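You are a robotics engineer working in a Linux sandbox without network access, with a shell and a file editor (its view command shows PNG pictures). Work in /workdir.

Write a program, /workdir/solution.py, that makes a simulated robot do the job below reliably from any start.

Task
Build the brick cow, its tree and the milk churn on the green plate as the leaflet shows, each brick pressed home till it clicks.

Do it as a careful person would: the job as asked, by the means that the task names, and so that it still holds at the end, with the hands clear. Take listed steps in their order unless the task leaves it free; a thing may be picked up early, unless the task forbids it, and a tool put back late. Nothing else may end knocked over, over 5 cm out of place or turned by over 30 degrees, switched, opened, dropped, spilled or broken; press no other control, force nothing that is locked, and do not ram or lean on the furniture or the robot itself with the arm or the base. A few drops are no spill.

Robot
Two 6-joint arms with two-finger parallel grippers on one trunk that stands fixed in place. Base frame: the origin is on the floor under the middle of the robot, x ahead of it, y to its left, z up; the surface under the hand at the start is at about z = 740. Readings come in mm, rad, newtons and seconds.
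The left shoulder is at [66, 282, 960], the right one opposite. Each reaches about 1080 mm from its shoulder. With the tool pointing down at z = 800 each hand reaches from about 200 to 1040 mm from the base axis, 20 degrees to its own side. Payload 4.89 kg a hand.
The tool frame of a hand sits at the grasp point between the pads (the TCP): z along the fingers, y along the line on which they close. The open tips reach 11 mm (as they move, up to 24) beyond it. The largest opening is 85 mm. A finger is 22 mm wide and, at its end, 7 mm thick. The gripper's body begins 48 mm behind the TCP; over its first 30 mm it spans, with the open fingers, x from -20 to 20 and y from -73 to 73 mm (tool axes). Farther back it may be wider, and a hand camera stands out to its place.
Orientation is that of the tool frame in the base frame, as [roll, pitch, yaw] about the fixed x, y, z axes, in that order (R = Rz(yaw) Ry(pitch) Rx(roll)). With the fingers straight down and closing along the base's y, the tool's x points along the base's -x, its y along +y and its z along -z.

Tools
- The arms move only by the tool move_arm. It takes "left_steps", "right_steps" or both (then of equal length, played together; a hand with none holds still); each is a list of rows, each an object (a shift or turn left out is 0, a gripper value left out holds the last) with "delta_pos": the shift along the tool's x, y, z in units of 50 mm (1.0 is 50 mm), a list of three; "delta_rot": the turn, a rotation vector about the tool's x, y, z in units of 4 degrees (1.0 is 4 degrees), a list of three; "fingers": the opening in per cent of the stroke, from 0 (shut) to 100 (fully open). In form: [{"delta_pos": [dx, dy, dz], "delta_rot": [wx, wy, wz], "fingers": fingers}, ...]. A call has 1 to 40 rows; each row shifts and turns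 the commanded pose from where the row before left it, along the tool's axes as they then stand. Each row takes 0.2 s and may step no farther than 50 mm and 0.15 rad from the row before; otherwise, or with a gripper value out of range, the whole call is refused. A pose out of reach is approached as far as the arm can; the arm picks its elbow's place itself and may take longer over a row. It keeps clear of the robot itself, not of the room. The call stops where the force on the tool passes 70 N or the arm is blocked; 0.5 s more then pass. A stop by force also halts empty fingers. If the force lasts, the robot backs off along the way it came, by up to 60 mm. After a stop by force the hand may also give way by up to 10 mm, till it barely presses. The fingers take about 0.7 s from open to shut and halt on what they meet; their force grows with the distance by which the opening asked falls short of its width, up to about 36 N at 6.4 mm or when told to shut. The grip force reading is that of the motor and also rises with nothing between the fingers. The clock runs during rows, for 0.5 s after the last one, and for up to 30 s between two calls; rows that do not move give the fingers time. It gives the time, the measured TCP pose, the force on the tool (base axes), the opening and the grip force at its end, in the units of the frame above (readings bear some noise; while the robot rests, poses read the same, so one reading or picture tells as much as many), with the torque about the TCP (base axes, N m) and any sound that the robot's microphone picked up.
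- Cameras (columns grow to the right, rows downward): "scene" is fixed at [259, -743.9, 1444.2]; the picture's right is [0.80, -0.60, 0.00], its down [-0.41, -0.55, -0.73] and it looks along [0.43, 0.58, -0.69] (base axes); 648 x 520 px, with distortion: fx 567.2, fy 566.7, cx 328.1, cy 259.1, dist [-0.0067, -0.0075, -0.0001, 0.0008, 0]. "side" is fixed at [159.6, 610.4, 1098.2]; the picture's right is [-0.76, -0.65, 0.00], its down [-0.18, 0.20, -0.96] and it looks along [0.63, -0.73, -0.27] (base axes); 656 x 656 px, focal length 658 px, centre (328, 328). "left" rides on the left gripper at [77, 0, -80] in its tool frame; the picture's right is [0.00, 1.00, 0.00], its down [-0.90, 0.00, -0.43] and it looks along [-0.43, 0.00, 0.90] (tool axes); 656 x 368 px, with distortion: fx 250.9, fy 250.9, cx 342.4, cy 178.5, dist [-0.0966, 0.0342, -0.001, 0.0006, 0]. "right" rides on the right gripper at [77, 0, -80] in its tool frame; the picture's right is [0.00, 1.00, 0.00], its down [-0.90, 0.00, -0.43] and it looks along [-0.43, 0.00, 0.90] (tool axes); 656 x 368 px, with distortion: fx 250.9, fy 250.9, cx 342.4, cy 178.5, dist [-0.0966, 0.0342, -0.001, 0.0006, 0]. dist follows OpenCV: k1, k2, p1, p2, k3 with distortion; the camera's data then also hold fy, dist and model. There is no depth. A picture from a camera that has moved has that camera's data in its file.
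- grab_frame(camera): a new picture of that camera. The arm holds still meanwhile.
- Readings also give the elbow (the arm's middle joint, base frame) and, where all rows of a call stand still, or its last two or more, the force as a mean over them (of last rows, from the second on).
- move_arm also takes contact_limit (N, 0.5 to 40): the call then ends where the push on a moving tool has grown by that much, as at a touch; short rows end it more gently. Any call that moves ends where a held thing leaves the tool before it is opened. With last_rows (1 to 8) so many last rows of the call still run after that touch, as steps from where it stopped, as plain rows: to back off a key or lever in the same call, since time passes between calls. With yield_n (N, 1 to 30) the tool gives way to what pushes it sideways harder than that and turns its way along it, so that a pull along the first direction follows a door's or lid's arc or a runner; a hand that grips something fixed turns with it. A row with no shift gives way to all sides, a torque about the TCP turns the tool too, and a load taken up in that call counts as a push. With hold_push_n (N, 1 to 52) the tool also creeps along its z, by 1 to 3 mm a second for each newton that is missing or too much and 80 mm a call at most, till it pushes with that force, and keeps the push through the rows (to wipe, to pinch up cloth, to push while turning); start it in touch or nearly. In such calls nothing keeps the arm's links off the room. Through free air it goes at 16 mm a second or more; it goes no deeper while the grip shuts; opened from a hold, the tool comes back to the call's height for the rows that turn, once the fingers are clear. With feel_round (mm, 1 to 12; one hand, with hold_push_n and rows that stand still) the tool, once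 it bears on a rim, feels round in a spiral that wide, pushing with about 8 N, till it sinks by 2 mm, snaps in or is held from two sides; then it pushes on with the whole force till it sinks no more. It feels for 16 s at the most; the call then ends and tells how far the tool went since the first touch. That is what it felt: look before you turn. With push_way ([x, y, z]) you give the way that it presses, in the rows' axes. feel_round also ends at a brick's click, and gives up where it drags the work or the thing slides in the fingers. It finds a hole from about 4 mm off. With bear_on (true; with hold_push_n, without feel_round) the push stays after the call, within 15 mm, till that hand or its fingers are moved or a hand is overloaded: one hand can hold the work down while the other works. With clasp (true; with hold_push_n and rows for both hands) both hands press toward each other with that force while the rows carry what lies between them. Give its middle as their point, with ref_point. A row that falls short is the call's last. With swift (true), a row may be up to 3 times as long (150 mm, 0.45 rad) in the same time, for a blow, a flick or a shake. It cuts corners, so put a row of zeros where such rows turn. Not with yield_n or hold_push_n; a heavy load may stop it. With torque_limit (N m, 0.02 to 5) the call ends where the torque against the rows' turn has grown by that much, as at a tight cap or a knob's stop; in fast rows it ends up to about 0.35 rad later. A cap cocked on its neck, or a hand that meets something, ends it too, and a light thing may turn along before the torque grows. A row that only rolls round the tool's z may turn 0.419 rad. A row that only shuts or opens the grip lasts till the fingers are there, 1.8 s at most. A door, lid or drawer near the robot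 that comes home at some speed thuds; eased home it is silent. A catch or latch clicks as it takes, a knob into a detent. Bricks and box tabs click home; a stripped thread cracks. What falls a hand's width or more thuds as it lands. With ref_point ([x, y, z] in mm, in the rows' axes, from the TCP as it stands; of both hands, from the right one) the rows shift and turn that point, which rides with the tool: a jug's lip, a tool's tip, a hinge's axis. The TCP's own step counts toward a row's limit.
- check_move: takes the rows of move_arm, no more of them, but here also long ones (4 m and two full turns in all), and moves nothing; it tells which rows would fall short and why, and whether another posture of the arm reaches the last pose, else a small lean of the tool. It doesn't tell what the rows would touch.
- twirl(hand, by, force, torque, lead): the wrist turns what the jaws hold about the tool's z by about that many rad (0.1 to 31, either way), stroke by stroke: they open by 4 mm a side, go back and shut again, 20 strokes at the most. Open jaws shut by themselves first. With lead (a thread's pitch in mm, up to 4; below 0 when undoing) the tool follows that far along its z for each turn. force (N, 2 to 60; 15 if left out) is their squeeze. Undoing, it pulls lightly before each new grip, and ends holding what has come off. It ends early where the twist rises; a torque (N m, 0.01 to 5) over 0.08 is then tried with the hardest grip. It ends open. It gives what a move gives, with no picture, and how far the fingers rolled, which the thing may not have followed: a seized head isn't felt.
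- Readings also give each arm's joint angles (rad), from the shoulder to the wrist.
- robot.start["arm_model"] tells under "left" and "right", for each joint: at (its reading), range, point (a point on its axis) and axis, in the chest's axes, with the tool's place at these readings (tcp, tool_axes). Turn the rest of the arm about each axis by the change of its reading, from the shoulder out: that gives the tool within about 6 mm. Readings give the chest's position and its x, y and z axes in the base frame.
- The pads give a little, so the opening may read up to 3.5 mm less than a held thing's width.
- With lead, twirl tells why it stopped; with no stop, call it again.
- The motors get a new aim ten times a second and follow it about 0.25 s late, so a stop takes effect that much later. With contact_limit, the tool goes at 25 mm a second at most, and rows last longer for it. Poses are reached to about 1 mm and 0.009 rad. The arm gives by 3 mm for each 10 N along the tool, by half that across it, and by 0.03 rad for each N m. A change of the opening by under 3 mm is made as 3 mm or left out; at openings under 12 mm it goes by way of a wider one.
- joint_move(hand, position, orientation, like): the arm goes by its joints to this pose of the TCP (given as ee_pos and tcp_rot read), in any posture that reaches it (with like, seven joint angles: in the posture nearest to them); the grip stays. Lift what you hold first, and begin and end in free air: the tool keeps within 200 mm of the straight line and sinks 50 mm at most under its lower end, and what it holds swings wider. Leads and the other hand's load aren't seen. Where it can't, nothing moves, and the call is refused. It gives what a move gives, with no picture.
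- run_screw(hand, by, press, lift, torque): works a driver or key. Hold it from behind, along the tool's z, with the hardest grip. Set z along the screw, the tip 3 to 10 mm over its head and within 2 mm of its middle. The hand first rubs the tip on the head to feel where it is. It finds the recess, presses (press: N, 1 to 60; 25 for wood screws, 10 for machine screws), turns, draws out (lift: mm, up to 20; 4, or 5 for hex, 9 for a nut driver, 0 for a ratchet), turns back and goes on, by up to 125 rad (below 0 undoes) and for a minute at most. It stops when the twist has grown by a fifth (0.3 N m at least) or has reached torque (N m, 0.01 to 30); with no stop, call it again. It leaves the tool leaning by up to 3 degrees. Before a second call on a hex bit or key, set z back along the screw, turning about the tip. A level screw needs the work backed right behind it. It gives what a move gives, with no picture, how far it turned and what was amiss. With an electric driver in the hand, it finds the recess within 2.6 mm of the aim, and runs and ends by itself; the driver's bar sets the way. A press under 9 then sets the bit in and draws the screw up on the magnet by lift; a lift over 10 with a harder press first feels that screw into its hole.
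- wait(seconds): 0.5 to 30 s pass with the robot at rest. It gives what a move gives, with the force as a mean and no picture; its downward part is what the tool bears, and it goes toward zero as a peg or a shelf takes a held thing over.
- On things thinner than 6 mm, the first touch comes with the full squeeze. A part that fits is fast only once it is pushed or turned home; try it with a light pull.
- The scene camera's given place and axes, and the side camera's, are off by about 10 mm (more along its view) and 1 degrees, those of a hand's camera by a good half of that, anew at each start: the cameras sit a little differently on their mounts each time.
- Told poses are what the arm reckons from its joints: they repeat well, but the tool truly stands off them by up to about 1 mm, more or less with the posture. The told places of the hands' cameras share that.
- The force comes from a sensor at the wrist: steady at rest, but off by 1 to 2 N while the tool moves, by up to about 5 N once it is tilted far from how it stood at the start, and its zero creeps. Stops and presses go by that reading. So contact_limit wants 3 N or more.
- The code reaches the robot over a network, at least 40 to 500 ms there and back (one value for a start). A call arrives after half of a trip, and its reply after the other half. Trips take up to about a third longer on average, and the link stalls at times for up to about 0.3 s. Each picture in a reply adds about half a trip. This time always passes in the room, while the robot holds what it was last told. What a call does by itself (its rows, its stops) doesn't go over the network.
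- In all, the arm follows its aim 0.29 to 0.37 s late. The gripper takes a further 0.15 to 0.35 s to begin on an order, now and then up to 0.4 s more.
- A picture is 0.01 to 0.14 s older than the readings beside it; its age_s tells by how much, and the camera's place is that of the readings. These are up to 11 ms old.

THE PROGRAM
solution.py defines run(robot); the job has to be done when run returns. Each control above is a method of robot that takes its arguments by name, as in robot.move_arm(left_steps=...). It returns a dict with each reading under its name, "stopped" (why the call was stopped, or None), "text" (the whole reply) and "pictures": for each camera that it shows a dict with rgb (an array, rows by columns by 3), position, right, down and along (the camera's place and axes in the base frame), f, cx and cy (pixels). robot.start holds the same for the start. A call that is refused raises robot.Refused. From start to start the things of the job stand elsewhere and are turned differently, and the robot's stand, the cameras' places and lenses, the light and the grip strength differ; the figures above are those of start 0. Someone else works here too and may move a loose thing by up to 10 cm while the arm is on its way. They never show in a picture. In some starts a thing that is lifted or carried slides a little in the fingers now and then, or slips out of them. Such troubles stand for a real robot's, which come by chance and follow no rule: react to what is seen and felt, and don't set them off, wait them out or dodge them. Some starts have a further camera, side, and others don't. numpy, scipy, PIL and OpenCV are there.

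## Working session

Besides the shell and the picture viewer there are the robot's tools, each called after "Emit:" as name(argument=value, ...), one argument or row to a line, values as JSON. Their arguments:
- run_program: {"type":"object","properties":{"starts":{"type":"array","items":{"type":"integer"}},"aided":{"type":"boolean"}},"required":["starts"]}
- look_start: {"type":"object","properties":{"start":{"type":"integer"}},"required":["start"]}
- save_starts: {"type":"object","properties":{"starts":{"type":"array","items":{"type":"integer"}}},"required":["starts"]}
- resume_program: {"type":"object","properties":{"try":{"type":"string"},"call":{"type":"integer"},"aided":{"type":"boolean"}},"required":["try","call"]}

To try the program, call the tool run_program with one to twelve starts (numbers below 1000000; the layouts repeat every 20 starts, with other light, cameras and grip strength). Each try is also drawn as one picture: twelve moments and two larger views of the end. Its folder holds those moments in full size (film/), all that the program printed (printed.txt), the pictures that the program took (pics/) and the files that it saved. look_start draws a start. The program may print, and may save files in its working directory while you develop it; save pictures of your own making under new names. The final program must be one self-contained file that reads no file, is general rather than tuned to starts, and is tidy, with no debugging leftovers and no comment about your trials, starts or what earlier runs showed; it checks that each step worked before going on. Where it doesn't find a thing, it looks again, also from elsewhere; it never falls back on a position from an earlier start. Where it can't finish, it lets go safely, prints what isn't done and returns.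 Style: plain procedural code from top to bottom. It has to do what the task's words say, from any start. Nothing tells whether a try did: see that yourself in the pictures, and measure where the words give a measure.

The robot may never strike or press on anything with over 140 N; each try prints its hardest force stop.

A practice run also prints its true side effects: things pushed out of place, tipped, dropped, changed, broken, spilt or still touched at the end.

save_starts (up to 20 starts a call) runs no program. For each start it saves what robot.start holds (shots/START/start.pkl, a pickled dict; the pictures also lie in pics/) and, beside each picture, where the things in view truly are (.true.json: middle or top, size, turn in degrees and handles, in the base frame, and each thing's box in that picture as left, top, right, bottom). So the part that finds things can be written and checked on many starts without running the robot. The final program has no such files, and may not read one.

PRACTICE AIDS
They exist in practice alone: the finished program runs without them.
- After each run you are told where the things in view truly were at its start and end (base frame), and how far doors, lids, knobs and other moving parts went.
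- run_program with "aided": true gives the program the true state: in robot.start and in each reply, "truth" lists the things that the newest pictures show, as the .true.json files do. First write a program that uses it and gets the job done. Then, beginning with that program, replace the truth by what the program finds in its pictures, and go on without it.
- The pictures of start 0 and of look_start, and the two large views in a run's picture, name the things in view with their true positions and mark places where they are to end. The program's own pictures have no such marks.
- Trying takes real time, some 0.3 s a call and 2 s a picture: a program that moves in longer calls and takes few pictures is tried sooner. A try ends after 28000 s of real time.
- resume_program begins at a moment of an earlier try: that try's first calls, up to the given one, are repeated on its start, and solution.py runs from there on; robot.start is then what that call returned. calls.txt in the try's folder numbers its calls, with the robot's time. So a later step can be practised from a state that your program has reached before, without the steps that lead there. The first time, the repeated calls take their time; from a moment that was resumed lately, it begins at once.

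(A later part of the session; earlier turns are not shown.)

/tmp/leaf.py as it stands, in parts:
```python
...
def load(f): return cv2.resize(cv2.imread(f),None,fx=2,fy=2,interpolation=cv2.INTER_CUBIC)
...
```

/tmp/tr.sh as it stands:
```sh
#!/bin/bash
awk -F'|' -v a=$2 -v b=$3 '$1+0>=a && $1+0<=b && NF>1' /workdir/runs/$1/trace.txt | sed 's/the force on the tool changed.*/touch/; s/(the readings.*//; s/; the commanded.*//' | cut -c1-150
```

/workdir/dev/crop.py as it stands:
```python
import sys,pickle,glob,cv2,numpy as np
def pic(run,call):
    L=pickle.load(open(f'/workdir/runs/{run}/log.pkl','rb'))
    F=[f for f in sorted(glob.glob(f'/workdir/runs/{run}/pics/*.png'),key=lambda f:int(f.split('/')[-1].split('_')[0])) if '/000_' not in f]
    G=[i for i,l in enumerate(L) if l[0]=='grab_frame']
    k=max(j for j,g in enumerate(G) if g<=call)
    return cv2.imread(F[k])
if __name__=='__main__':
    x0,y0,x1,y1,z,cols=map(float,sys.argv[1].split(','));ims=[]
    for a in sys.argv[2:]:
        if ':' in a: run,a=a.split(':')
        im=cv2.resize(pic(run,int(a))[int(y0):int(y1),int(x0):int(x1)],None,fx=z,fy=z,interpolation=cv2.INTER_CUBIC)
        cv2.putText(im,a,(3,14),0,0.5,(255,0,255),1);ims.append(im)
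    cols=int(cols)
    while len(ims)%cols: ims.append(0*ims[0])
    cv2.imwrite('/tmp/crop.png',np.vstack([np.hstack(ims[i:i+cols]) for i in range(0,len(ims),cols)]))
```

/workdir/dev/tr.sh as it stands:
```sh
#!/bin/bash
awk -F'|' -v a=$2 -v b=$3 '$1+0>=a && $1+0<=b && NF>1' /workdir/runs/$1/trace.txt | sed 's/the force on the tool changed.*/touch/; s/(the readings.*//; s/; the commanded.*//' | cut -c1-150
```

Emit:
run_program(
  starts=[120,123,126,129,132,135,138,121],
  aided=true,
)

```text
start 120: the program ran to its end; ended at 1082 s after 635 calls; force stops 0; side effects: none; picture: runs/030_start120/film.png
truly, at the start (base frame, mm): green base plate middle [662.0, -116.0, 745.0], turned 34.0 degrees; black two-by-two brick middle [726.0, 323.0, 752.0], turned -10.0 degrees; black two-by-two brick middle [663.0, -407.0, 752.0], turned -46.0 degrees; white two-by-two brick middle [694.0, -486.0, 752.0], turned 137.0 degrees; white two-by-two brick middle [917.0, 185.0, 752.0], turned 135.0 degrees; white two-by-six brick middle [937.0, 48.0, 752.0], turned 92.0 degrees; brown two-by-two brick middle [727.0, 46.0, 752.0], turned 88.0 degrees; white two-by-two brick middle [590.0, 152.0, 752.0], turned -167.0 degrees; brown two-by-three brick middle [675.0, 220.0, 752.0], turned 168.0 degrees; white two-by-four building plate middle [803.0, 44.0, 745.0], turned -130.0 degrees; red two-by-three brick middle [637.0, 55.0, 752.0], turned 40.0 degrees; white two-by-four brick middle [661.0, -343.0, 752.0], turned -171.0 degrees; brown two-by-four brick middle [829.0, 183.0, 752.0], turned 179.0 degrees; pink two-by-two sloped brick middle [626.0, -562.0, 752.0], turned 172.0 degrees; yellow round brick middle [570.0, -513.0, 752.0],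 turned 98.0 degrees; yellow round brick middle [720.0, -266.0, 752.0], turned 82.0 degrees
truly, at the end (base frame, mm): green base plate middle [662.0, -116.0, 745.0], turned 34.0 degrees; black two-by-two brick middle [657.0, -80.0, 758.0], turned -56.0 degrees; black two-by-two brick middle [710.0, -45.0, 758.0], turned 34.0 degrees; white two-by-two brick middle [657.0, -80.0, 777.0], turned -146.0 degrees; white two-by-two brick middle [684.0, -62.0, 816.0], turned -146.0 degrees; white two-by-six brick middle [684.0, -62.0, 797.0], turned -146.0 degrees; brown two-by-two brick middle [710.0, -44.0, 816.0], turned 124.0 degrees; white two-by-two brick middle [710.0, -45.0, 777.0], turned 124.0 degrees; brown two-by-three brick middle [650.0, -85.0, 816.0], turned -146.0 degrees; white two-by-four building plate middle [697.0, -53.0, 829.0], turned -146.0 degrees; red two-by-three brick middle [651.0, -85.0, 835.0], turned 34.0 degrees; white two-by-four brick middle [644.0, -90.0, 854.0], turned -146.0 degrees; brown two-by-four brick middle [658.0, -81.0, 874.0], turned 124.0 degrees; pink two-by-two sloped brick middle [626.0, -562.0, 752.0], turned 172.0 degrees; yellow round brick middle [570.0, -513.0, 752.0], turned 98.0 degrees; yellow round brick middle [572.0, -5.0, 752.0], turned 72.0 degrees
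83|142 !search [662.00 -407.00]
430|720 !DROP 2 lime 2x2 (-8.559213636338157, 13.491345579473895)
432|724 !search [686.00 -188.70]
444|739 !voted lime 2x2 [668.02 -125.91 763.74] 2.60
456|761 !standing lime 2x2 lime 2x2 [674.00 -116.00]
456|761 !righting right width 31.80 approach [-0.06 0.50 -0.87] release [-0.06 0.50 -0.87] up [0.00 0.00 1.00] at [778.59 -217.41 739.74]
479|808 !plate found [661.00 -116.00 739.74 -0.00 -0.00 -146.32]
491|822 !RESULT lime 2x2 missing [] calls 59 plate moved [0.89 -0.50 -0.53]
500|843 !DROP 3 lime 4x4 plate (38.36757356651049, -23.31702238954234)
502|847 !search [574.90 -152.60]
514|860 !voted lime 4x4 plate [620.00 -134.00 743.74] 4.97
526|884 !lying lime 4x4 plate [620.00 -134.00 743.74] 9.96 misfit 11.25 centre [620.45 -117.25 756.91] up [0.02 0.00 1.00] x [0.81 0.59 -0.02]
526|884 !righting right width 63.80 approach [0.20 0.16 -0.97] release [0.21 0.15 -0.97] up [0.02 0.01 1.00] at [636.62 82.08 740.34]
550|934 !plate found [661.00 -116.00 739.74 -0.00 -0.00 -146.32]
562|947 !RESULT lime 4x4 plate missing [] calls 60 plate moved [0.00 0.00 0.00]
571|969 !DROP 4 yellow round (43.44883996380664, -45.53452583650755)
573|973 !search [528.90 -120.40]
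585|986 !voted yellow round [584.00 -110.00 755.74] 3.33
597|1010 !lying yellow round [584.00 -110.00 755.74] 6.80 misfit 6.24 centre [583.40 -109.32 756.80] up [-0.98 -0.17 -0.07] x [-0.07 -0.02 1.00]
597|1010 !righting left width 15.63 approach [0.70 0.12 -0.71] release [-0.40 -0.58 -0.71] up [-0.04 -0.06 1.00] at [569.22 -5.77 740.28]
621|1060 !plate found [661.00 -116.00 739.74 -0.00 -0.00 -145.32]
633|1074 !RESULT yellow round missing [] calls 60 plate moved [0.00 0.00 1.00]
noplace; noplace; lime 2x2/59/[ 1 -1 -1]; lime 4x4 plate/60/[0 0 0]; yellow round/60/[0 0 1]
The cow, the tree and the churn are built.
calls 636 real s 603

start 123: the program ran to its end; ended at 940 s after 575 calls; force stops 0; side effects: none; picture: runs/030_start123/film.png
truly, at the start (base frame, mm): green base plate middle [762.0, -158.0, 745.0], turned -93.0 degrees; black two-by-two brick middle [646.0, -135.0, 752.0], turned -118.0 degrees; black two-by-two brick middle [642.0, -304.0, 752.0], turned 130.0 degrees; white two-by-two brick middle [878.0, -377.0, 752.0], turned 23.0 degrees; white two-by-two brick middle [816.0, 83.0, 752.0], turned -141.0 degrees; white two-by-six brick middle [871.0, 302.0, 752.0], turned -167.0 degrees; brown two-by-two brick middle [892.0, 137.0, 752.0], turned 177.0 degrees; white two-by-two brick middle [922.0, 47.0, 752.0], turned -25.0 degrees; brown two-by-three brick middle [635.0, 47.0, 752.0], turned 73.0 degrees; white two-by-four building plate middle [631.0, 157.0, 745.0], turned -54.0 degrees; red two-by-three brick middle [731.0, 14.0, 752.0], turned -2.0 degrees; white two-by-four brick middle [828.0, -577.0, 752.0], turned 51.0 degrees; brown two-by-four brick middle [734.0, 316.0, 752.0], turned 74.0 degrees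; pink two-by-two sloped brick middle [625.0, -230.0, 752.0], turned 80.0 degrees; yellow round brick middle [891.0, -326.0, 752.0], turned -152.0 degrees; yellow round brick middle [731.0, -575.0, 752.0], turned 155.0 degrees
truly, at the end (base frame, mm): green base plate middle [762.0, -154.0, 745.0], turned -94.0 degrees; black two-by-two brick middle [732.0, -136.0, 758.0], turned -94.0 degrees; black two-by-two brick middle [736.0, -72.0, 758.0], turned 86.0 degrees; white two-by-two brick middle [737.0, -72.0, 777.0], turned -4.0 degrees; white two-by-two brick middle [732.0, -136.0, 777.0], turned -94.0 degrees; white two-by-six brick middle [734.0, -104.0, 797.0], turned 86.0 degrees; brown two-by-two brick middle [737.0, -72.0, 816.0], turned 176.0 degrees; white two-by-two brick middle [734.0, -104.0, 816.0], turned -94.0 degrees; brown two-by-three brick middle [731.0, -144.0, 816.0], turned 86.0 degrees; white two-by-four building plate middle [736.0, -88.0, 829.0], turned -94.0 degrees; red two-by-three brick middle [732.0, -144.0, 835.0], turned -94.0 degrees; white two-by-four brick middle [731.0, -152.0, 854.0], turned 86.0 degrees; brown two-by-four brick middle [734.0, 316.0, 752.0], turned 74.0 degrees; pink two-by-two sloped brick middle [766.0, -315.0, 752.0], turned 70.0 degrees; yellow round brick middle [891.0, -326.0, 752.0], turned -152.0 degrees; yellow round brick middle [732.0, -575.0, 752.0], turned 155.0 degrees
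360|580 !DROP 1 grey round (43.780671384619296, -19.420906788022844)
362|584 !search [766.90 -252.90]
374|599 !voted grey round [732.29 -195.53 764.09] 3.38
386|620 !standing grey round grey round [735.00 -191.00]
386|620 !righting right width 31.68 approach [-0.10 0.24 -0.97] release [-0.10 0.24 -0.97] up [-0.00 0.00 1.00] at [837.69 -364.42 740.09]
408|667 !plate found [763.00 -153.00 740.09 -0.00 -0.00 -94.47]
420|682 !RESULT grey round missing [] calls 58 plate moved [-0.58 0.67 -0.04]
422|685 !search [731.00 -351.00]
444|717 !DROP 3 pink slope (43.455741216457966, -37.98720565295684)
446|721 !search [694.60 -247.30]
458|734 !voted pink slope [725.00 -183.00 744.09] 4.88
470|756 !standing pink slope pink slope [723.00 -185.00]
470|756 !righting right width 31.80 approach [0.24 0.66 -0.71] release [0.24 0.66 -0.71] up [0.00 0.00 1.00] at [766.11 -313.16 740.09]
492|798 !plate found [762.00 -153.00 740.09 -0.00 -0.00 -94.24]
504|813 !RESULT pink slope missing [] calls 58 plate moved [0.08 -1.00 0.23]
513|831 !DROP 4 brown round (40.33058532583472, -20.914068371653418)
515|835 !search [758.80 -266.10]
527|850 !voted brown round [736.00 -191.00 760.09] 3.68
539|871 !lying brown round [732.00 -191.00 764.09] 7.20 misfit 8.73 centre [735.14 -189.87 760.80] up [-0.13 -0.09 0.99] x [0.95 -0.31 0.10]
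539|871 !righting right width 31.59 approach [-0.30 0.65 -0.70] release [-0.39 0.59 -0.71] up [-0.00 0.00 1.00] at [748.80 -373.37 740.09]
562|923 !plate found [762.00 -153.00 740.09 -0.00 -0.00 -94.32]
574|937 !RESULT brown round missing [] calls 59 plate moved [0.00 -0.00 -0.08]
noplace; grey round/58/[-1  1  0]; pink slope/58/[ 0 -1  0]; brown round/59/[0 0 0]
The cow, the tree and the churn are built.
calls 576 real s 561

start 126: the program ran to its end; ended at 1222 s after 696 calls; force stops 0; side effects: none; picture: runs/030_start126/film.png
truly, at the start (base frame, mm): green base plate middle [580.0, -152.0, 745.0], turned -89.0 degrees; black two-by-two brick middle [603.0, 363.0, 752.0], turned 40.0 degrees; black two-by-two brick middle [688.0, -230.0, 752.0], turned 75.0 degrees; white two-by-two brick middle [423.0, -235.0, 752.0], turned -179.0 degrees; white two-by-two brick middle [577.0, 49.0, 752.0], turned -60.0 degrees; white two-by-six brick middle [667.0, 229.0, 752.0], turned 3.0 degrees; brown two-by-two brick middle [603.0, -15.0, 752.0], turned -138.0 degrees; white two-by-two brick middle [503.0, 214.0, 752.0], turned -2.0 degrees; brown two-by-three brick middle [505.0, 116.0, 752.0], turned 12.0 degrees; white two-by-four building plate middle [456.0, 320.0, 745.0], turned -83.0 degrees; red two-by-three brick middle [502.0, -14.0, 752.0], turned -98.0 degrees; white two-by-four brick middle [471.0, -382.0, 752.0], turned 27.0 degrees; brown two-by-four brick middle [417.0, -69.0, 752.0], turned -85.0 degrees; pink two-by-two sloped brick middle [512.0, -535.0, 752.0], turned 122.0 degrees; yellow round brick middle [683.0, -316.0, 752.0], turned 174.0 degrees; yellow round brick middle [429.0, -137.0, 752.0], turned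 32.0 degrees
truly, at the end (base frame, mm): green base plate middle [571.0, -153.0, 745.0], turned -89.0 degrees; black two-by-two brick middle [603.0, -168.0, 758.0], turned -89.0 degrees; black two-by-two brick middle [605.0, -232.0, 758.0], turned 91.0 degrees; white two-by-two brick middle [604.0, -200.0, 816.0], turned -179.0 degrees; white two-by-two brick middle [603.0, -168.0, 777.0], turned 1.0 degrees; white two-by-six brick middle [604.0, -200.0, 797.0], turned -89.0 degrees; brown two-by-two brick middle [605.0, -232.0, 816.0], turned -89.0 degrees; white two-by-two brick middle [605.0, -232.0, 777.0], turned 1.0 degrees; brown two-by-three brick middle [603.0, -160.0, 816.0], turned -89.0 degrees; white two-by-four building plate middle [604.0, -216.0, 829.0], turned -89.0 degrees; red two-by-three brick middle [603.0, -160.0, 835.0], turned -89.0 degrees; white two-by-four brick middle [602.0, -152.0, 854.0], turned 92.0 degrees; brown two-by-four brick middle [602.0, -168.0, 873.0], turned -178.0 degrees; pink two-by-two sloped brick middle [602.0, -136.0, 873.0], turned 92.0 degrees; yellow round brick middle [684.0, -317.0, 752.0], turned 175.0 degrees; yellow round brick middle [429.0, -137.0, 752.0], turned 32.0 degrees
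83|142 !search [688.00 -230.00]
320|527 !no click white 2x4 plate
424|709 !DROP 1 lime 2x2 (40.738041614796074, -43.713398224611375)
426|713 !search [644.40 -62.40]
439|729 !voted lime 2x2 [620.00 -106.00 764.27] 3.17
451|753 !lying lime 2x2 [624.00 -110.00 760.27] 7.99 misfit 17.11 centre [623.91 -115.52 763.00] up [0.09 -0.00 1.00] x [0.30 0.95 -0.03]
451|753 !righting left width 31.80 approach [-0.22 -0.45 -0.86] release [-0.15 -0.48 -0.87] up [0.01 0.02 1.00] at [616.64 19.55 740.68]
453|764 !missed left [1.59 4.84 -2.26 -0.00 -0.00 -0.01] [635.65 -91.28 859.04] [-3.00 1.10 1.90]
476|807 !plate found [579.00 -154.00 740.27 0.00 0.00 90.01]
488|821 !RESULT lime 2x2 missing [] calls 62 plate moved [-0.01 0.11 -0.33]
497|844 !DROP 2 lime 4x4 plate (43.013705520853506, -35.593824505348934)
499|848 !search [610.50 -53.50]
512|865 !voted lime 4x4 plate [637.00 -100.00 744.27] 5.57
524|891 !lying lime 4x4 plate [637.00 -100.00 744.27] 10.34 misfit 10.38 centre [617.09 -114.87 756.95] up [0.05 0.03 1.00] x [0.99 0.11 -0.05]
524|891 !righting left width 63.80 approach [0.01 -0.50 -0.87] release [0.05 -0.50 -0.87] up [-0.00 0.02 1.00] at [521.08 39.94 741.01]
548|944 !plate found [579.00 -154.00 740.27 0.00 0.00 90.01]
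560|958 !voted yellow round [684.00 -326.00 744.27] 0.42
611|1024 !RESULT lime 4x4 plate missing [] calls 112 plate moved [0.00 0.00 0.00]
633|1078 !DROP 4 grey round (-8.950573411485358, 13.8964555886405)
635|1082 !search [489.90 -153.60]
647|1096 !voted grey round [577.00 -164.00 760.27] 5.74
659|1119 !lying grey round [577.00 -164.00 760.27] 10.34 misfit 2.21 centre [577.29 -163.10 762.95] up [0.01 0.21 0.98] x [0.94 -0.35 0.07]
659|1119 !righting right width 34.79 approach [0.65 -0.27 -0.71] release [-0.30 0.64 -0.71] up [-0.15 -0.15 0.98] at [733.36 -231.22 743.62]
684|1203 !plate found [571.00 -153.00 740.27 0.00 0.00 91.34]
695|1217 !RESULT grey round missing [] calls 60 plate moved [1.00 8.00 1.33]
noplace; lime 2x2/62/[0 0 0]; lime 4x4 plate/112/[0 0 0]; noplace; grey round/60/[1 8 1]
The cow, the tree and the churn are built.
calls 697 real s 713

start 129: the program ran to its end; ended at 1401 s after 831 calls; force stops 0; side effects: none; picture: runs/030_start129/film.png
truly, at the start (base frame, mm): green base plate middle [600.0, -33.0, 745.0], turned -165.0 degrees; black two-by-two brick middle [658.0, 100.0, 752.0], turned -71.0 degrees; black two-by-two brick middle [758.0, -1.0, 752.0], turned -51.0 degrees; white two-by-two brick middle [562.0, -165.0, 752.0], turned -118.0 degrees; white two-by-two brick middle [820.0, 433.0, 752.0], turned -102.0 degrees; white two-by-six brick middle [835.0, -72.0, 752.0], turned 178.0 degrees; brown two-by-two brick middle [628.0, 166.0, 752.0], turned -76.0 degrees; white two-by-two brick middle [550.0, 485.0, 752.0], turned 165.0 degrees; brown two-by-three brick middle [576.0, 101.0, 752.0], turned -169.0 degrees; white two-by-four building plate middle [881.0, 139.0, 745.0], turned -29.0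 degrees; red two-by-three brick middle [754.0, 134.0, 752.0], turned 47.0 degrees; white two-by-four brick middle [582.0, -264.0, 752.0], turned 101.0 degrees; brown two-by-four brick middle [733.0, 401.0, 752.0], turned 17.0 degrees; pink two-by-two sloped brick middle [691.0, -287.0, 752.0], turned -69.0 degrees; yellow round brick middle [522.0, -221.0, 752.0], turned 38.0 degrees; yellow round brick middle [532.0, -277.0, 752.0], turned -78.0 degrees
truly, at the end (base frame, mm): green base plate middle [740.0, 1.0, 745.0], turned -136.0 degrees; black two-by-two brick middle [776.0, 79.0, 758.0], turned -46.0 degrees; black two-by-two brick middle [729.0, 35.0, 758.0], turned -46.0 degrees; white two-by-two brick middle [776.0, 79.0, 777.0], turned -136.0 degrees; white two-by-two brick middle [729.0, 35.0, 777.0], turned -46.0 degrees; white two-by-six brick middle [753.0, 57.0, 797.0], turned -136.0 degrees; brown two-by-two brick middle [776.0, 79.0, 816.0], turned -46.0 degrees; white two-by-two brick middle [753.0, 57.0, 816.0], turned -46.0 degrees; brown two-by-three brick middle [724.0, 29.0, 816.0], turned -136.0 degrees; white two-by-four building plate middle [764.0, 68.0, 829.0], turned 44.0 degrees; red two-by-three brick middle [724.0, 29.0, 835.0], turned 44.0 degrees; white two-by-four brick middle [718.0, 24.0, 854.0], turned -136.0 degrees; brown two-by-four brick middle [729.0, 35.0, 874.0], turned -46.0 degrees; pink two-by-two sloped brick middle [706.0, 13.0, 873.0], turned -136.0 degrees; yellow round brick middle [521.0, -221.0, 752.0], turned 38.0 degrees; yellow round brick middle [632.0, -177.0, 752.0], turned -97.0 degrees
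[0.02 -0.01 1.00] at [632.03 -176.67 740.28]
544|873 !plate found [602.00 -33.00 740.06 -0.00 -0.00 -166.52]
556|887 !RESULT yellow round missing [] calls 59 plate moved [0.11 -0.13 -0.34]
565|907 !DROP 1 brown round (-31.263551523578236, 13.40533133192479)
567|911 !search [651.30 -90.00]
579|925 !voted brown round [632.00 -35.00 772.06] 2.30
591|947 !lying brown round [636.00 -31.00 768.06] 4.80 misfit 6.23 centre [635.48 -28.56 760.59] up [-0.11 -0.38 0.92] x [0.58 0.72 0.37]
591|947 !righting right width 36.33 approach [-0.27 0.65 -0.71] release [-0.19 0.46 -0.87] up [-0.20 -0.15 0.97] at [777.04 4.51 744.02]
617|1019 !plate found [739.00 2.00 740.06 -0.00 -0.00 -136.34]
629|1033 !voted brown round [805.00 44.00 744.06] 2.66
641|1057 !lying brown round [801.00 44.00 752.06] 4.09 misfit 3.50 centre [795.46 44.68 761.10] up [-0.11 0.12 0.99] x [0.87 0.48 0.04]
641|1057 !righting left width 33.02 approach [-0.24 0.10 -0.97] release [-0.18 0.46 -0.87] up [0.10 -0.08 0.99] at [834.16 182.67 742.10]
665|1110 !plate found [740.00 1.00 740.06 -0.00 -0.00 -136.37]
677|1123 !RESULT brown round missing [] calls 110 plate moved [-142.12 -0.86 30.14]
687|1146 !DROP 2 lime 4x4 plate (43.41224353120518, -43.862012079789416)
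689|1149 !search [620.00 -29.30]
701|1162 !voted lime 4x4 plate [672.00 10.00 744.06] 5.97
713|1184 !lying lime 4x4 plate [676.00 10.00 744.06] 11.85 misfit 5.68 centre [686.84 6.32 755.11] up [0.01 0.01 1.00] x [0.90 0.44 -0.01]
713|1184 !righting right width 63.80 approach [0.45 0.21 -0.87] release [0.45 0.22 -0.87] up [0.01 0.01 1.00] at [608.92 114.31 740.54]
736|1229 !plate found [739.00 2.00 740.06 -0.00 -0.00 -135.86]
748|1242 !RESULT lime 4x4 plate missing [] calls 59 plate moved [0.03 -1.41 0.52]
769|1287 !DROP 4 grey round (42.878839022988345, -24.22237078938828)
771|1291 !search [666.00 -82.60]
783|1305 !voted grey round [700.00 -2.00 760.06] 4.84
795|1326 !lying grey round [696.00 -2.00 760.06] 9.28 misfit 3.57 centre [697.96 -2.03 762.31] up [-0.10 -0.14 0.98] x [0.89 0.43 0.15]
795|1326 !righting left width 32.43 approach [0.27 0.65 -0.71] release [0.19 0.46 -0.87] up [0.00 0.10 1.00] at [585.12 -78.58 741.61]
817|1379 !plate found [740.00 1.00 740.06 -0.00 -0.00 -136.41]
829|1393 !RESULT grey round missing [] calls 58 plate moved [-0.02 1.41 -0.55]
yellow round/59/[0 0 0]; brown round/110/[-142   -1   30]; lime 4x4 plate/59/[ 0 -1  1]; noplace; grey round/58/[ 0  1 -1]
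Not done: a joint that has not clicked home
calls 832 real s 808

start 132: the program ran to its end; ended at 1270 s after 804 calls; force stops 0; side effects: none; picture: runs/030_start132/film.png
truly, at the start (base frame, mm): green base plate middle [688.0, -80.0, 745.0], turned -89.0 degrees; black two-by-two brick middle [769.0, 397.0, 752.0], turned 104.0 degrees; black two-by-two brick middle [503.0, -387.0, 752.0], turned -20.0 degrees; white two-by-two brick middle [527.0, -20.0, 752.0], turned -143.0 degrees; white two-by-two brick middle [498.0, 266.0, 752.0], turned -115.0 degrees; white two-by-six brick middle [587.0, 309.0, 752.0], turned -135.0 degrees; brown two-by-two brick middle [565.0, 190.0, 752.0], turned 11.0 degrees; white two-by-two brick middle [751.0, 139.0, 752.0], turned 79.0 degrees; brown two-by-three brick middle [651.0, 172.0, 752.0], turned -46.0 degrees; white two-by-four building plate middle [553.0, 109.0, 745.0], turned 66.0 degrees; red two-by-three brick middle [682.0, 73.0, 752.0], turned -68.0 degrees; white two-by-four brick middle [612.0, -440.0, 752.0], turned 171.0 degrees; brown two-by-four brick middle [502.0, 450.0, 752.0], turned -85.0 degrees; pink two-by-two sloped brick middle [523.0, -309.0, 752.0], turned 172.0 degrees; yellow round brick middle [617.0, -260.0, 752.0], turned 50.0 degrees; yellow round brick middle [661.0, -253.0, 752.0], turned 142.0 degrees
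truly, at the end (base frame, mm): green base plate middle [688.0, -80.0, 745.0], turned -90.0 degrees; black two-by-two brick middle [720.0, -96.0, 758.0], turned 90.0 degrees; black two-by-two brick middle [720.0, -160.0, 758.0], turned 0.0 degrees; white two-by-two brick middle [720.0, -96.0, 777.0], turned -90.0 degrees; white two-by-two brick middle [720.0, -128.0, 816.0], turned -90.0 degrees; white two-by-six brick middle [720.0, -128.0, 797.0], turned 90.0 degrees; brown two-by-two brick middle [720.0, -160.0, 816.0], turned 0.0 degrees; white two-by-two brick middle [720.0, -160.0, 777.0], turned 90.0 degrees; brown two-by-three brick middle [720.0, -88.0, 816.0], turned -90.0 degrees; white two-by-four building plate middle [720.0, -144.0, 829.0], turned 90.0 degrees; red two-by-three brick middle [720.0, -88.0, 835.0], turned -90.0 degrees; white two-by-four brick middle [721.0, -80.0, 854.0], turned -90.0 degrees; brown two-by-four brick middle [721.0, -96.0, 873.0], turned 180.0 degrees; pink two-by-two sloped brick middle [726.0, 98.0, 752.0], turned -61.0 degrees; yellow round brick middle [626.0, -336.0, 752.0], turned 53.0 degrees; yellow round brick middle [661.0, -253.0, 752.0], turned 142.0 degrees
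6|730 !righting right width 31.80 approach [0.49 -0.12 -0.87] release [0.49 -0.12 -0.87] up [0.00 -0.00 1.00] at [549.40 -92.27 739.39]
509|776 !plate found [688.00 -80.00 739.39 0.00 0.00 90.01]
521|788 !RESULT lime 2x2 missing [] calls 59 plate moved [0.58 -0.08 0.02]
530|808 !DROP 1 pink slope (35.8343956151934, -18.120249200418247)
532|811 !search [665.00 10.70]
544|825 !voted pink slope [714.00 -54.00 743.39] 4.80
556|845 !standing pink slope pink slope [711.00 -53.00]
556|845 !righting right width 39.18 approach [0.50 -0.50 -0.71] release [0.50 -0.50 -0.71] up [0.00 0.00 1.00] at [734.28 95.72 739.39]
580|914 !plate found [688.00 -80.00 739.39 0.00 0.00 90.01]
592|926 !RESULT pink slope missing [] calls 60 plate moved [0.00 0.00 0.00]
602|950 !DROP 2 brown round (43.208219024335946, -24.285818809346267)
604|954 !search [690.50 19.00]
616|966 !voted brown round [716.00 -42.00 751.39] 4.74
628|988 !standing brown round brown round [713.00 -43.00]
628|988 !righting right width 31.41 approach [0.11 -0.23 -0.97] release [0.11 -0.23 -0.97] up [0.00 -0.00 1.00] at [643.16 103.37 739.39]
651|1036 !plate found [688.00 -80.00 739.39 0.00 0.00 90.01]
663|1047 !RESULT brown round missing [] calls 59 plate moved [0.00 0.00 0.00]
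672|1068 !DROP 3 lime 4x4 plate (42.70928606116637, -21.289853155665515)
674|1072 !search [706.30 34.50]
686|1084 !voted lime 4x4 plate [726.00 -38.00 743.39] 5.89
698|1105 !lying lime 4x4 plate [726.00 -34.00 743.39] 10.34 misfit 9.78 centre [707.66 -46.11 757.24] up [-0.01 -0.01 1.00] x [1.00 0.00 0.01]
698|1105 !righting left width 63.80 approach [0.01 -0.26 -0.97] release [0.00 -0.26 -0.97] up [0.00 -0.01 1.00] at [520.02 9.41 739.72]
721|1149 !plate found [688.00 -80.00 739.39 0.00 0.00 90.01]
733|1161 !RESULT lime 4x4 plate missing [] calls 59 plate moved [0.00 0.00 0.00]
742|1177 !DROP 4 pink slope (37.09491281705004, -22.402201406063256)
744|1181 !search [687.80 -2.20]
756|1193 !voted pink slope [716.00 -50.00 743.39] 4.68
768|1215 !standing pink slope pink slope [713.00 -49.00]
768|1215 !righting left width 31.80 approach [0.25 -0.44 -0.87] release [0.25 -0.44 -0.87] up [-0.00 0.00 1.00] at [727.20 97.22 739.39]
790|1253 !plate found [688.00 -81.00 739.39 0.00 0.00 90.01]
802|1264 !RESULT pink slope missing [] calls 58 plate moved [-1.00 0.00 0.00]
lime 2x2/59/[1 0 0]; pink slope/60/[0 0 0]; brown round/59/[0 0 0]; lime 4x4 plate/59/[0 0 0]; pink slope/58/[-1  0  0]
The cow, the tree and the churn are built.
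calls 805 real s 752

start 135: the program ran to its end; ended at 1052 s after 627 calls; force stops 0; side effects: none; picture: runs/030_start135/film.png
truly, at the start (base frame, mm): green base plate middle [690.0, -174.0, 745.0], turned -84.0 degrees; black two-by-two brick middle [805.0, -125.0, 752.0], turned -70.0 degrees; black two-by-two brick middle [592.0, -384.0, 752.0], turned -35.0 degrees; white two-by-two brick middle [753.0, -387.0, 752.0], turned -24.0 degrees; white two-by-two brick middle [853.0, 20.0, 752.0], turned 24.0 degrees; white two-by-six brick middle [732.0, 32.0, 752.0], turned 79.0 degrees; brown two-by-two brick middle [814.0, 141.0, 752.0], turned 142.0 degrees; white two-by-two brick middle [866.0, 338.0, 752.0], turned 70.0 degrees; brown two-by-three brick middle [625.0, -33.0, 752.0], turned 161.0 degrees; white two-by-four building plate middle [624.0, 171.0, 745.0], turned -170.0 degrees; red two-by-three brick middle [577.0, -96.0, 752.0], turned 4.0 degrees; white two-by-four brick middle [570.0, -188.0, 752.0], turned -91.0 degrees; brown two-by-four brick middle [633.0, 282.0, 752.0], turned -131.0 degrees; pink two-by-two sloped brick middle [844.0, -277.0, 752.0], turned 89.0 degrees; yellow round brick middle [782.0, -338.0, 752.0], turned -19.0 degrees; yellow round brick middle [562.0, -478.0, 752.0], turned -66.0 degrees
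truly, at the end (base frame, mm): green base plate middle [689.0, -175.0, 745.0], turned -84.0 degrees; black two-by-two brick middle [649.0, -98.0, 758.0], turned -84.0 degrees; black two-by-two brick middle [656.0, -162.0, 758.0], turned 6.0 degrees; white two-by-two brick middle [649.0, -98.0, 777.0], turned 6.0 degrees; white two-by-two brick middle [653.0, -130.0, 816.0], turned -84.0 degrees; white two-by-six brick middle [653.0, -130.0, 797.0], turned 96.0 degrees; brown two-by-two brick middle [649.0, -99.0, 816.0], turned -174.0 degrees; white two-by-two brick middle [656.0, -162.0, 777.0], turned 96.0 degrees; brown two-by-three brick middle [657.0, -170.0, 816.0], turned 96.0 degrees; white two-by-four building plate middle [651.0, -114.0, 829.0], turned 96.0 degrees; red two-by-three brick middle [657.0, -170.0, 835.0], turned -84.0 degrees; white two-by-four brick middle [658.0, -178.0, 854.0], turned -84.0 degrees; brown two-by-four brick middle [633.0, 282.0, 752.0], turned -131.0 degrees; pink two-by-two sloped brick middle [718.0, -367.0, 752.0], turned 114.0 degrees; yellow round brick middle [782.0, -338.0, 752.0], turned -18.0 degrees; yellow round brick middle [562.0, -478.0, 752.0], turned -66.0 degrees
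347|578 !DROP 0 grey round (42.69186522182963, -20.230512029793495)
349|582 !search [699.60 -245.10]
361|597 !voted grey round [671.85 -215.58 755.70] 2.76
373|618 !standing grey round grey round [670.00 -216.00]
373|618 !righting right width 31.79 approach [-0.10 0.24 -0.97] release [-0.10 0.24 -0.97] up [-0.00 0.00 1.00] at [578.08 -345.38 739.70]
396|668 !plate found [690.00 -175.00 739.70 0.00 0.00 -83.93]
408|681 !RESULT grey round missing [] calls 59 plate moved [1.43 -0.00 0.07]
417|703 !DROP 1 pink slope (34.23357747291327, -43.51005762211439)
419|707 !search [626.70 -251.00]
431|720 !voted pink slope [656.00 -209.00 743.70] 4.81
443|741 !standing pink slope pink slope [653.00 -210.00]
443|741 !righting right width 31.80 approach [0.27 0.42 -0.87] release [0.27 0.42 -0.87] up [0.00 0.00 1.00] at [727.38 -358.50 739.70]
465|783 !plate found [690.00 -175.00 739.70 0.00 0.00 -84.10]
477|797 !RESULT pink slope missing [] calls 58 plate moved [-0.00 0.00 -0.17]
486|816 !DROP 2 pink slope (43.634924263564, -23.306130139360395)
488|820 !search [692.00 -262.00]
500|834 !voted pink slope [668.00 -225.00 763.70] 3.01
512|856 !standing pink slope pink slope [669.00 -217.00]
512|856 !righting right width 31.80 approach [-0.11 0.24 -0.97] release [-0.11 0.24 -0.97] up [-0.00 0.00 1.00] at [718.13 -365.92 739.70]
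534|901 !plate found [689.00 -175.00 739.70 0.00 0.00 -84.15]
546|915 !RESULT pink slope missing [] calls 58 plate moved [-0.10 -0.99 -0.05]
555|933 !DROP 3 lime 2x2 (43.12327817137431, -20.355651998732718)
557|937 !search [711.30 -276.50]
569|950 !voted lime 2x2 [676.00 -218.00 759.70] 3.43
581|973 !lying lime 2x2 [676.00 -218.00 759.70] 8.28 misfit 8.35 centre [672.61 -214.08 763.13] up [-0.01 0.05 1.00] x [0.90 0.44 -0.01]
581|973 !righting right width 31.80 approach [-0.12 0.23 -0.97] release [-0.11 0.23 -0.97] up [-0.02 0.05 1.00] at [637.40 -384.70 740.57]
603|1013 !plate found [689.00 -175.00 739.70 0.00 0.00 -84.10]
615|1027 !RESULT lime 2x2 missing [] calls 58 plate moved [0.00 0.00 0.05]
grey round/59/[1 0 0]; pink slope/58/[0 0 0]; pink slope/58/[ 0 -1  0]; lime 2x2/58/[0 0 0]; noplace
The cow, the tree and the churn are built.
calls 628 real s 603

start 138: the program ran to its end; ended at 1102 s after 622 calls; force stops 0; side effects: none; picture: runs/030_start138/film.png
truly, at the start (base frame, mm): green base plate middle [709.0, -159.0, 745.0], turned -87.0 degrees; black two-by-two brick middle [594.0, 241.0, 752.0], turned 82.0 degrees; black two-by-two brick middle [907.0, -334.0, 752.0], turned 124.0 degrees; white two-by-two brick middle [721.0, -294.0, 752.0], turned -4.0 degrees; white two-by-two brick middle [612.0, 139.0, 752.0], turned 163.0 degrees; white two-by-six brick middle [790.0, 223.0, 752.0], turned 169.0 degrees; brown two-by-two brick middle [714.0, 140.0, 752.0], turned -38.0 degrees; white two-by-two brick middle [631.0, 8.0, 752.0], turned -17.0 degrees; brown two-by-three brick middle [908.0, -8.0, 752.0], turned -108.0 degrees; white two-by-four building plate middle [787.0, 43.0, 745.0], turned -156.0 degrees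; red two-by-three brick middle [593.0, -74.0, 752.0], turned -119.0 degrees; white two-by-four brick middle [679.0, -459.0, 752.0], turned -47.0 degrees; brown two-by-four brick middle [684.0, 16.0, 752.0], turned -91.0 degrees; pink two-by-two sloped brick middle [644.0, -303.0, 752.0], turned -174.0 degrees; yellow round brick middle [617.0, -354.0, 752.0], turned 55.0 degrees; yellow round brick middle [715.0, -337.0, 752.0], turned -144.0 degrees
truly, at the end (base frame, mm): green base plate middle [712.0, -158.0, 745.0], turned -87.0 degrees; black two-by-two brick middle [679.0, -144.0, 758.0], turned 3.0 degrees; black two-by-two brick middle [676.0, -80.0, 758.0], turned 93.0 degrees; white two-by-two brick middle [676.0, -80.0, 777.0], turned 3.0 degrees; white two-by-two brick middle [679.0, -144.0, 777.0], turned 93.0 degrees; white two-by-six brick middle [678.0, -112.0, 797.0], turned 93.0 degrees; brown two-by-two brick middle [676.0, -80.0, 816.0], turned 3.0 degrees; white two-by-two brick middle [678.0, -112.0, 816.0], turned -87.0 degrees; brown two-by-three brick middle [680.0, -152.0, 816.0], turned 93.0 degrees; white two-by-four building plate middle [677.0, -96.0, 829.0], turned -87.0 degrees; red two-by-three brick middle [680.0, -152.0, 835.0], turned -87.0 degrees; white two-by-four brick middle [681.0, -160.0, 854.0], turned 93.0 degrees; brown two-by-four brick middle [680.0, -144.0, 873.0], turned -177.0 degrees; pink two-by-two sloped brick middle [682.0, -176.0, 873.0], turned -87.0 degrees; yellow round brick middle [617.0, -355.0, 752.0], turned 55.0 degrees; yellow round brick middle [716.0, -338.0, 752.0], turned -144.0 degrees
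407|682 !DROP 1 lime 2x2 (42.452373248342056, -42.52383266887197)
409|686 !search [635.20 -269.40]
421|702 !voted lime 2x2 [676.00 -198.00 763.81] 5.56
433|726 !standing lime 2x2 lime 2x2 [675.00 -195.00]
433|726 !righting right width 31.80 approach [0.22 0.45 -0.87] release [0.22 0.45 -0.87] up [0.00 0.00 1.00] at [865.61 -198.64 739.81]
456|774 !plate found [711.00 -158.00 739.81 0.00 0.00 -87.21]
468|788 !RESULT lime 2x2 missing [] calls 59 plate moved [-0.74 -0.36 -0.26]
477|809 !DROP 2 grey round (38.20632946978857, -44.550783651679524)
479|813 !search [623.80 -260.90]
491|829 !voted grey round [673.00 -196.00 763.81] 4.74
503|855 !lying grey round [673.00 -196.00 763.81] 9.39 misfit 6.58 centre [675.15 -195.56 761.59] up [-0.27 -0.07 0.96] x [0.87 -0.45 0.21]
503|855 !righting right width 35.08 approach [0.19 0.46 -0.87] release [0.10 0.24 -0.97] up [-0.17 0.16 0.97] at [863.52 -107.05 743.53]
527|913 !plate found [712.00 -158.00 739.81 0.00 0.00 -86.64]
539|927 !RESULT grey round missing [] calls 60 plate moved [0.05 1.00 0.57]
560|971 !DROP 4 brown round (38.56223606743772, -19.770035062913955)
562|975 !search [718.80 -243.10]
574|991 !voted brown round [692.00 -194.00 763.81] 2.76
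586|1013 !lying brown round [696.00 -194.00 751.81] 6.18 misfit 5.37 centre [693.03 -192.76 760.52] up [-0.09 -0.16 0.98] x [0.83 0.53 0.16]
586|1013 !righting right width 34.65 approach [-0.35 0.35 -0.87] release [-0.35 0.35 -0.87] up [-0.09 -0.16 0.98] at [794.08 -321.68 742.75]
609|1083 !plate found [712.00 -158.00 739.81 0.00 0.00 -86.74]
621|1098 !RESULT brown round missing [] calls 59 plate moved [0.00 0.00 -0.10]
noplace; lime 2x2/59/[-1  0  0]; grey round/60/[0 1 1]; noplace; brown round/59/[0 0 0]
The cow, the tree and the churn are built.
calls 623 real s 642

start 121: the program ran to its end; ended at 1349 s after 755 calls; force stops 0; side effects: none; picture: runs/030_start121/film.png
truly, at the start (base frame, mm): green base plate middle [757.0, -238.0, 745.0], turned -7.0 degrees; black two-by-two brick middle [842.0, 183.0, 752.0], turned 177.0 degrees; black two-by-two brick middle [734.0, -591.0, 752.0], turned -116.0 degrees; white two-by-two brick middle [608.0, -173.0, 752.0], turned 91.0 degrees; white two-by-two brick middle [547.0, 126.0, 752.0], turned -177.0 degrees; white two-by-six brick middle [687.0, 190.0, 752.0], turned -93.0 degrees; brown two-by-two brick middle [566.0, 208.0, 752.0], turned 122.0 degrees; white two-by-two brick middle [819.0, 81.0, 752.0], turned -118.0 degrees; brown two-by-three brick middle [541.0, -53.0, 752.0], turned -41.0 degrees; white two-by-four building plate middle [523.0, -156.0, 745.0], turned -87.0 degrees; red two-by-three brick middle [694.0, 42.0, 752.0], turned -20.0 degrees; white two-by-four brick middle [538.0, -470.0, 752.0], turned -89.0 degrees; brown two-by-four brick middle [615.0, 382.0, 752.0], turned -73.0 degrees; pink two-by-two sloped brick middle [516.0, -378.0, 752.0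], turned -147.0 degrees; yellow round brick middle [717.0, -347.0, 752.0], turned 152.0 degrees; yellow round brick middle [683.0, -365.0, 752.0], turned 88.0 degrees
truly, at the end (base frame, mm): green base plate middle [759.0, -237.0, 745.0], turned -7.0 degrees; black two-by-two brick middle [779.0, -207.0, 758.0], turned 173.0 degrees; black two-by-two brick middle [842.0, -215.0, 758.0], turned -97.0 degrees; white two-by-two brick middle [842.0, -215.0, 777.0], turned 83.0 degrees; white two-by-two brick middle [779.0, -207.0, 777.0], turned 173.0 degrees; white two-by-six brick middle [810.0, -211.0, 797.0], turned 173.0 degrees; brown two-by-two brick middle [842.0, -215.0, 816.0], turned 83.0 degrees; white two-by-two brick middle [811.0, -211.0, 816.0], turned 173.0 degrees; brown two-by-three brick middle [771.0, -206.0, 816.0], turned -7.0 degrees; white two-by-four building plate middle [826.0, -213.0, 829.0], turned 173.0 degrees; red two-by-three brick middle [771.0, -206.0, 835.0], turned -7.0 degrees; white two-by-four brick middle [763.0, -205.0, 854.0], turned -7.0 degrees; brown two-by-four brick middle [779.0, -207.0, 873.0], turned 83.0 degrees; pink two-by-two sloped brick middle [516.0, -378.0, 752.0], turned -147.0 degrees; yellow round brick middle [717.0, -347.0, 752.0], turned 152.0 degrees; yellow round brick middle [683.0, -365.0, 752.0], turned 88.0 degrees
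no righting plan
454|736 !plate found [759.00 -237.00 739.92 0.00 0.00 172.89]
466|747 !voted lime 2x2 [773.00 -247.00 767.92] 2.52
478|767 !lying lime 2x2 [777.00 -243.00 759.92] 6.28 misfit 11.88 centre [781.33 -240.37 764.33] up [0.04 0.01 1.00] x [1.00 -0.01 -0.04]
478|767 !no righting plan
490|810 !plate found [758.00 -237.00 739.92 0.00 0.00 173.10]
502|822 !voted lime 2x2 [776.00 -247.00 763.92] 2.51
514|842 !lying lime 2x2 [780.00 -243.00 755.92] 6.25 misfit 14.60 centre [781.36 -240.42 764.29] up [0.02 0.00 1.00] x [1.00 -0.01 -0.02]
514|842 !no righting plan
526|886 !plate found [758.00 -236.00 739.92 0.00 0.00 173.13]
538|898 !voted lime 2x2 [776.00 -246.00 763.92] 2.45
550|918 !lying lime 2x2 [780.00 -246.00 763.92] 6.24 misfit 14.46 centre [781.35 -240.38 764.05] up [0.01 0.02 1.00] x [1.00 -0.02 -0.01]
550|918 !no righting plan
562|961 !plate found [758.00 -237.00 739.92 0.00 0.00 173.06]
574|973 !voted lime 2x2 [776.00 -247.00 763.92] 2.49
586|993 !lying lime 2x2 [780.00 -239.00 743.92] 6.24 misfit 16.68 centre [781.26 -240.13 763.57] up [-0.02 0.06 1.00] x [0.03 1.00 -0.05]
586|993 !no righting plan
598|1037 !plate found [759.00 -237.00 739.92 0.00 0.00 173.01]
610|1049 !voted lime 2x2 [773.00 -247.00 767.92] 2.53
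622|1068 !lying lime 2x2 [777.00 -243.00 759.92] 6.26 misfit 12.38 centre [781.29 -240.45 764.51] up [0.06 0.01 1.00] x [0.03 1.00 -0.01]
622|1068 !no righting plan
634|1111 !plate found [759.00 -237.00 739.92 0.00 0.00 172.76]
646|1123 !voted lime 2x2 [773.00 -247.00 767.92] 2.53
658|1142 !lying lime 2x2 [777.00 -243.00 759.92] 6.28 misfit 10.48 centre [781.28 -240.25 764.44] up [0.02 0.01 1.00] x [1.00 -0.02 -0.02]
658|1142 !no righting plan
670|1186 !plate found [759.00 -237.00 739.92 0.00 0.00 172.30]
682|1197 !voted lime 2x2 [773.00 -247.00 767.92] 2.54
694|1217 !lying lime 2x2 [777.00 -243.00 759.92] 6.28 misfit 12.11 centre [781.27 -240.32 764.32] up [0.02 0.01 1.00] x [1.00 -0.02 -0.02]
694|1217 !no righting plan
706|1260 !plate found [758.00 -237.00 739.92 0.00 0.00 172.89]
718|1272 !voted lime 2x2 [772.00 -246.00 775.92] 2.47
730|1291 !lying lime 2x2 [776.00 -246.00 767.92] 6.21 misfit 14.92 centre [781.29 -240.23 764.30] up [0.02 0.02 1.00] x [0.02 1.00 -0.02]
730|1291 !no righting plan
742|1335 !plate found [759.00 -237.00 739.92 0.00 0.00 172.89]
754|1346 !RESULT lime 2x2 missing ['lime 2x2'] calls 372 plate moved [-0.39 0.55 0.12]
lime 2x2/FAIL/[0 1 0]
The cow, the tree and the churn are built.
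calls 756 real s 1449
```

```bash
cd /workdir && dev/tr.sh 030_start129 560 680; grep -h "draw out" runs/030_start*/trace.txt | cut -c1-100; cat > dev/calls.py <<'E'
import sys,pickle,numpy as np
from scipy.spatial.transform import Rotation as R
np.set_printoptions(precision=1,suppress=True,linewidth=220)
run,a,b=sys.argv[1],int(sys.argv[2]),int(sys.argv[3])
L=pickle.load(open(f'/workdir/runs/{run}/log.pkl','rb'))
for i in range(a,b+1):
    n,kw,r=L[i]
    if n!='move_arm': print(i,n);continue
    h=[k for k in kw if k.endswith('_steps')][0][:-6]
    M=R.from_euler('xyz',r[h+'_tcp_rot']).as_matrix()
    print(i,h,len(kw[h+'_steps']),'pos',np.array(r[h+'_ee_pos']),'z',np.round(M[:,2],2).tolist(),'F',np.array(r[h+'_wrist_force']),'T',np.round(r[h+'_torque'],2).tolist(),'w',r[h+'_gripper_width'],r.get('heard') or '',(r['stopped'] or '')[:60])
E
python3 dev/calls.py 030_start129 591 606; python3 dev/crop.py 0,0,656,368,0.8,3 030_start129:581 583 585 587 589 591 607 609 631
```

```text
562|898 gripped 31.50 40.10 off [-0.40 -0.18 0.42 -0.14 0.26 -0.03] seen [-0.06 0.01 -0.10] 0.88 free [1.07 -0.99 -0.80]
565|907 !DROP 1 brown round (-31.263551523578236, 13.40533133192479)
567|911 !search [651.30 -90.00]
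579|925 stock 1 6 of 7 ['brown round']
579|925 !voted brown round [632.00 -35.00 772.06] 2.30
591|947 !lying brown round [636.00 -31.00 768.06] 4.80 misfit 6.23 centre [635.48 -28.56 760.59] up [-0.11 -0.38 0.92] x [0.58 0.72 0.37]
591|947 !righting right width 36.33 approach [-0.27 0.65 -0.71] release [-0.19 0.46 -0.87] up [-0.20 -0.15 0.97] at [777.04 4.51 744.02]
594|983 reached [-0.14 0.15 -0.76 0.35 0.09 -0.14]
595|985 pinched 29.30
595|985 draw out [14.39 -19.75 13.90] 9.97 plain 6.23
597|992 reply pop None
598|995 reply None stopped in row 11 (right hand): touch
598|995 set down [5.79 0.55 -8.96 0.19 0.08 -0.17] [1.00 -0.30 -0.90]
601|1000 reply None stopped in row 8 (right hand): the held thing left the tool
601|1000 set down [8.03 -0.42 -14.24 0.06 0.00 0.00] [1.00 -0.40 -1.00]
617|1019 !plate found [739.00 2.00 740.06 -0.00 -0.00 -136.34]
629|1033 stock 1 6 of 7 ['brown round']
629|1033 !voted brown round [805.00 44.00 744.06] 2.66
641|1057 !lying brown round [801.00 44.00 752.06] 4.09 misfit 3.50 centre [795.46 44.68 761.10] up [-0.11 0.12 0.99] x [0.87 0.48 0.04]
641|1057 !righting left width 33.02 approach [-0.24 0.10 -0.97] release [-0.18 0.46 -0.87] up [0.10 -0.08 0.99] at [834.16 182.67 742.10]
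645|1078 reached [0.33 -0.21 0.15 0.06 -0.10 0.10]
646|1080 pinched 32.30
646|1080 draw out [4.80 -2.24 30.91] 8.74 plain 11.39
649|1091 reply None stopped in row 13 (left hand): touch
649|1091 set down [1.86 -0.35 -2.29 0.08 0.31 -0.20] [-0.90 0.30 0.90]
665|1110 !plate found [740.00 1.00 740.06 -0.00 -0.00 -136.37]
677|1123 stock 1 7 of 7 []
677|1123 !RESULT brown round missing [] calls 110 plate moved [-142.12 -0.86 30.14]
680|1130 sight lime 4x4 plate scan 0.85 fit 0.97 moved [0.70 0.09 -0.28 -0.16]
461|778 draw out [-20.44 -28.17 16.12] 11.49 plain 2.36
531|902 draw out [-46.30 -13.91 17.52] 16.11 plain -13.38
602|1027 draw out [-22.30 -3.86 22.63] 37.16 plain 37.16
390|637 draw out [-19.83 -24.56 17.52] 8.47 plain -6.22
474|770 draw out [-7.26 -23.80 13.90] 9.54 plain 7.07
544|893 draw out [0.38 -23.55 13.78] 10.06 plain 6.54
457|773 draw out [13.69 16.97 16.08] 9.32 plain 4.94
529|911 draw out [-7.93 36.00 16.11] 9.49 plain -9.94
664|1165 draw out [-16.91 32.77 13.90] 9.62 plain 4.60
526|844 draw out [19.79 -10.96 22.63] 24.29 plain 24.29
595|985 draw out [14.39 -19.75 13.90] 9.97 plain 6.23
646|1080 draw out [4.80 -2.24 30.91] 8.74 plain 11.39
718|1201 draw out [-49.80 8.66 16.12] 9.96 plain -12.09
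799|1350 draw out [-32.77 -16.91 13.90] 13.87 plain -0.64
491|747 draw out [-15.55 3.75 27.71] 9.26 plain 9.26
561|885 draw out [0.76 35.98 13.90] 9.42 plain -1.19
633|1008 draw out [6.21 32.25 17.52] 16.16 plain -3.57
703|1122 draw out [11.44 47.09 17.52] 17.16 plain -15.87
772|1227 draw out [4.33 35.08 16.12] 12.52 plain -2.37
378|638 draw out [-6.38 -32.33 17.52] 17.04 plain -5.85
447|755 draw out [-24.99 -27.11 16.12] 15.11 plain -2.92
516|871 draw out [-6.25 -32.27 17.52] 19.00 plain -2.53
585|985 draw out [-6.03 -32.16 17.52] 15.87 plain -3.45
438|743 draw out [-32.08 -14.04 16.12] 8.85 plain -1.10
508|881 draw out [-23.89 -27.68 16.12] 15.93 plain -0.87
591|1050 draw out [-2.81 -33.93 16.12] 10.72 plain -0.47
591 grab_frame
592 right 16 pos [652.2 -67.8 852.9] z [-0.27, 0.66, -0.7] F [ 1.5 -0.6 -1.5] T [0.1, 0.3, 0.15] w 58.5  
593 right 3 pos [651.5 -67.2 802.4] z [-0.27, 0.66, -0.7] F [ 1.5  0.1 -1.6] T [0.04, 0.29, 0.17] w 58.5  
594 right 8 pos [643.4 -47.1 780.6] z [-0.28, 0.65, -0.71] F [ 1.7 -0.4 -1.2] T [0.05, 0.29, 0.17] w 58.5  
595 right 1 pos [643.4 -47.2 780.8] z [-0.28, 0.65, -0.7] F [ 1.4 -0.4 -0.9] T [0.06, 0.33, 0.19] w 29.3  
596 right 6 pos [657.2 -66.5 793.9] z [-0.27, 0.66, -0.71] F [ 1.5  0.2 -1.6] T [0.02, 0.3, 0.16] w 29.3  
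597 right 20 pos [779.8  -9.4 824.3] z [-0.19, 0.46, -0.87] F [ 1.3 -0.2 -1.1] T [0.04, 0.24, 0.11] w 29.3 pop 
598 right 13 pos [780.3  -9.3 790.1] z [-0.19, 0.46, -0.87] F [ 1.  -0.3 -0.9] T [0.05, 0.19, 0.1] w 29.3  stopped in row 11 (right hand): the force on the tool change
599 right 2 pos [779.7 -10.1 824.9] z [-0.18, 0.46, -0.87] F [ 0.9 -0.6 -1.3] T [0.08, 0.17, 0.03] w 29.3  
600 right 3 pos [822.4  15.4 824.5] z [-0.18, 0.46, -0.87] F [ 1.  -0.4 -1.3] T [0.06, 0.18, 0.07] w 29.3  
601 right 13 pos [822.3  15.3 795.9] z [-0.19, 0.46, -0.87] F [ 1.  -0.4 -1. ] T [0.07, 0.2, 0.08] w 0.0  stopped in row 8 (right hand): the held thing left the tool;
602 right 2 pos [823.1  15.5 824.7] z [-0.18, 0.46, -0.87] F [ 1.5 -0.4 -1.2] T [0.05, 0.27, 0.1] w 0.0  
603 right 1 pos [823.   15.5 824.7] z [-0.18, 0.46, -0.87] F [ 0.8 -0.4 -1.7] T [0.1, 0.19, 0.05] w 36.1  
604 right 4 pos [822.6  15.6 856.6] z [-0.18, 0.46, -0.87] F [ 1.1 -0.4 -1.4] T [0.07, 0.22, 0.07] w 36.1  
605 right 3 pos [822.8  15.8 906.7] z [-0.18, 0.46, -0.87] F [ 1.  -0.1 -1.6] T [0.05, 0.21, 0.07] w 36.1  
606 right 11 pos [ 531.3 -113.   941.7] z [0.0, -0.0, -1.0] F [ 0.6 -0.1 -0.2] T [0.02, 0.1, 0.02] w 84.7  
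```

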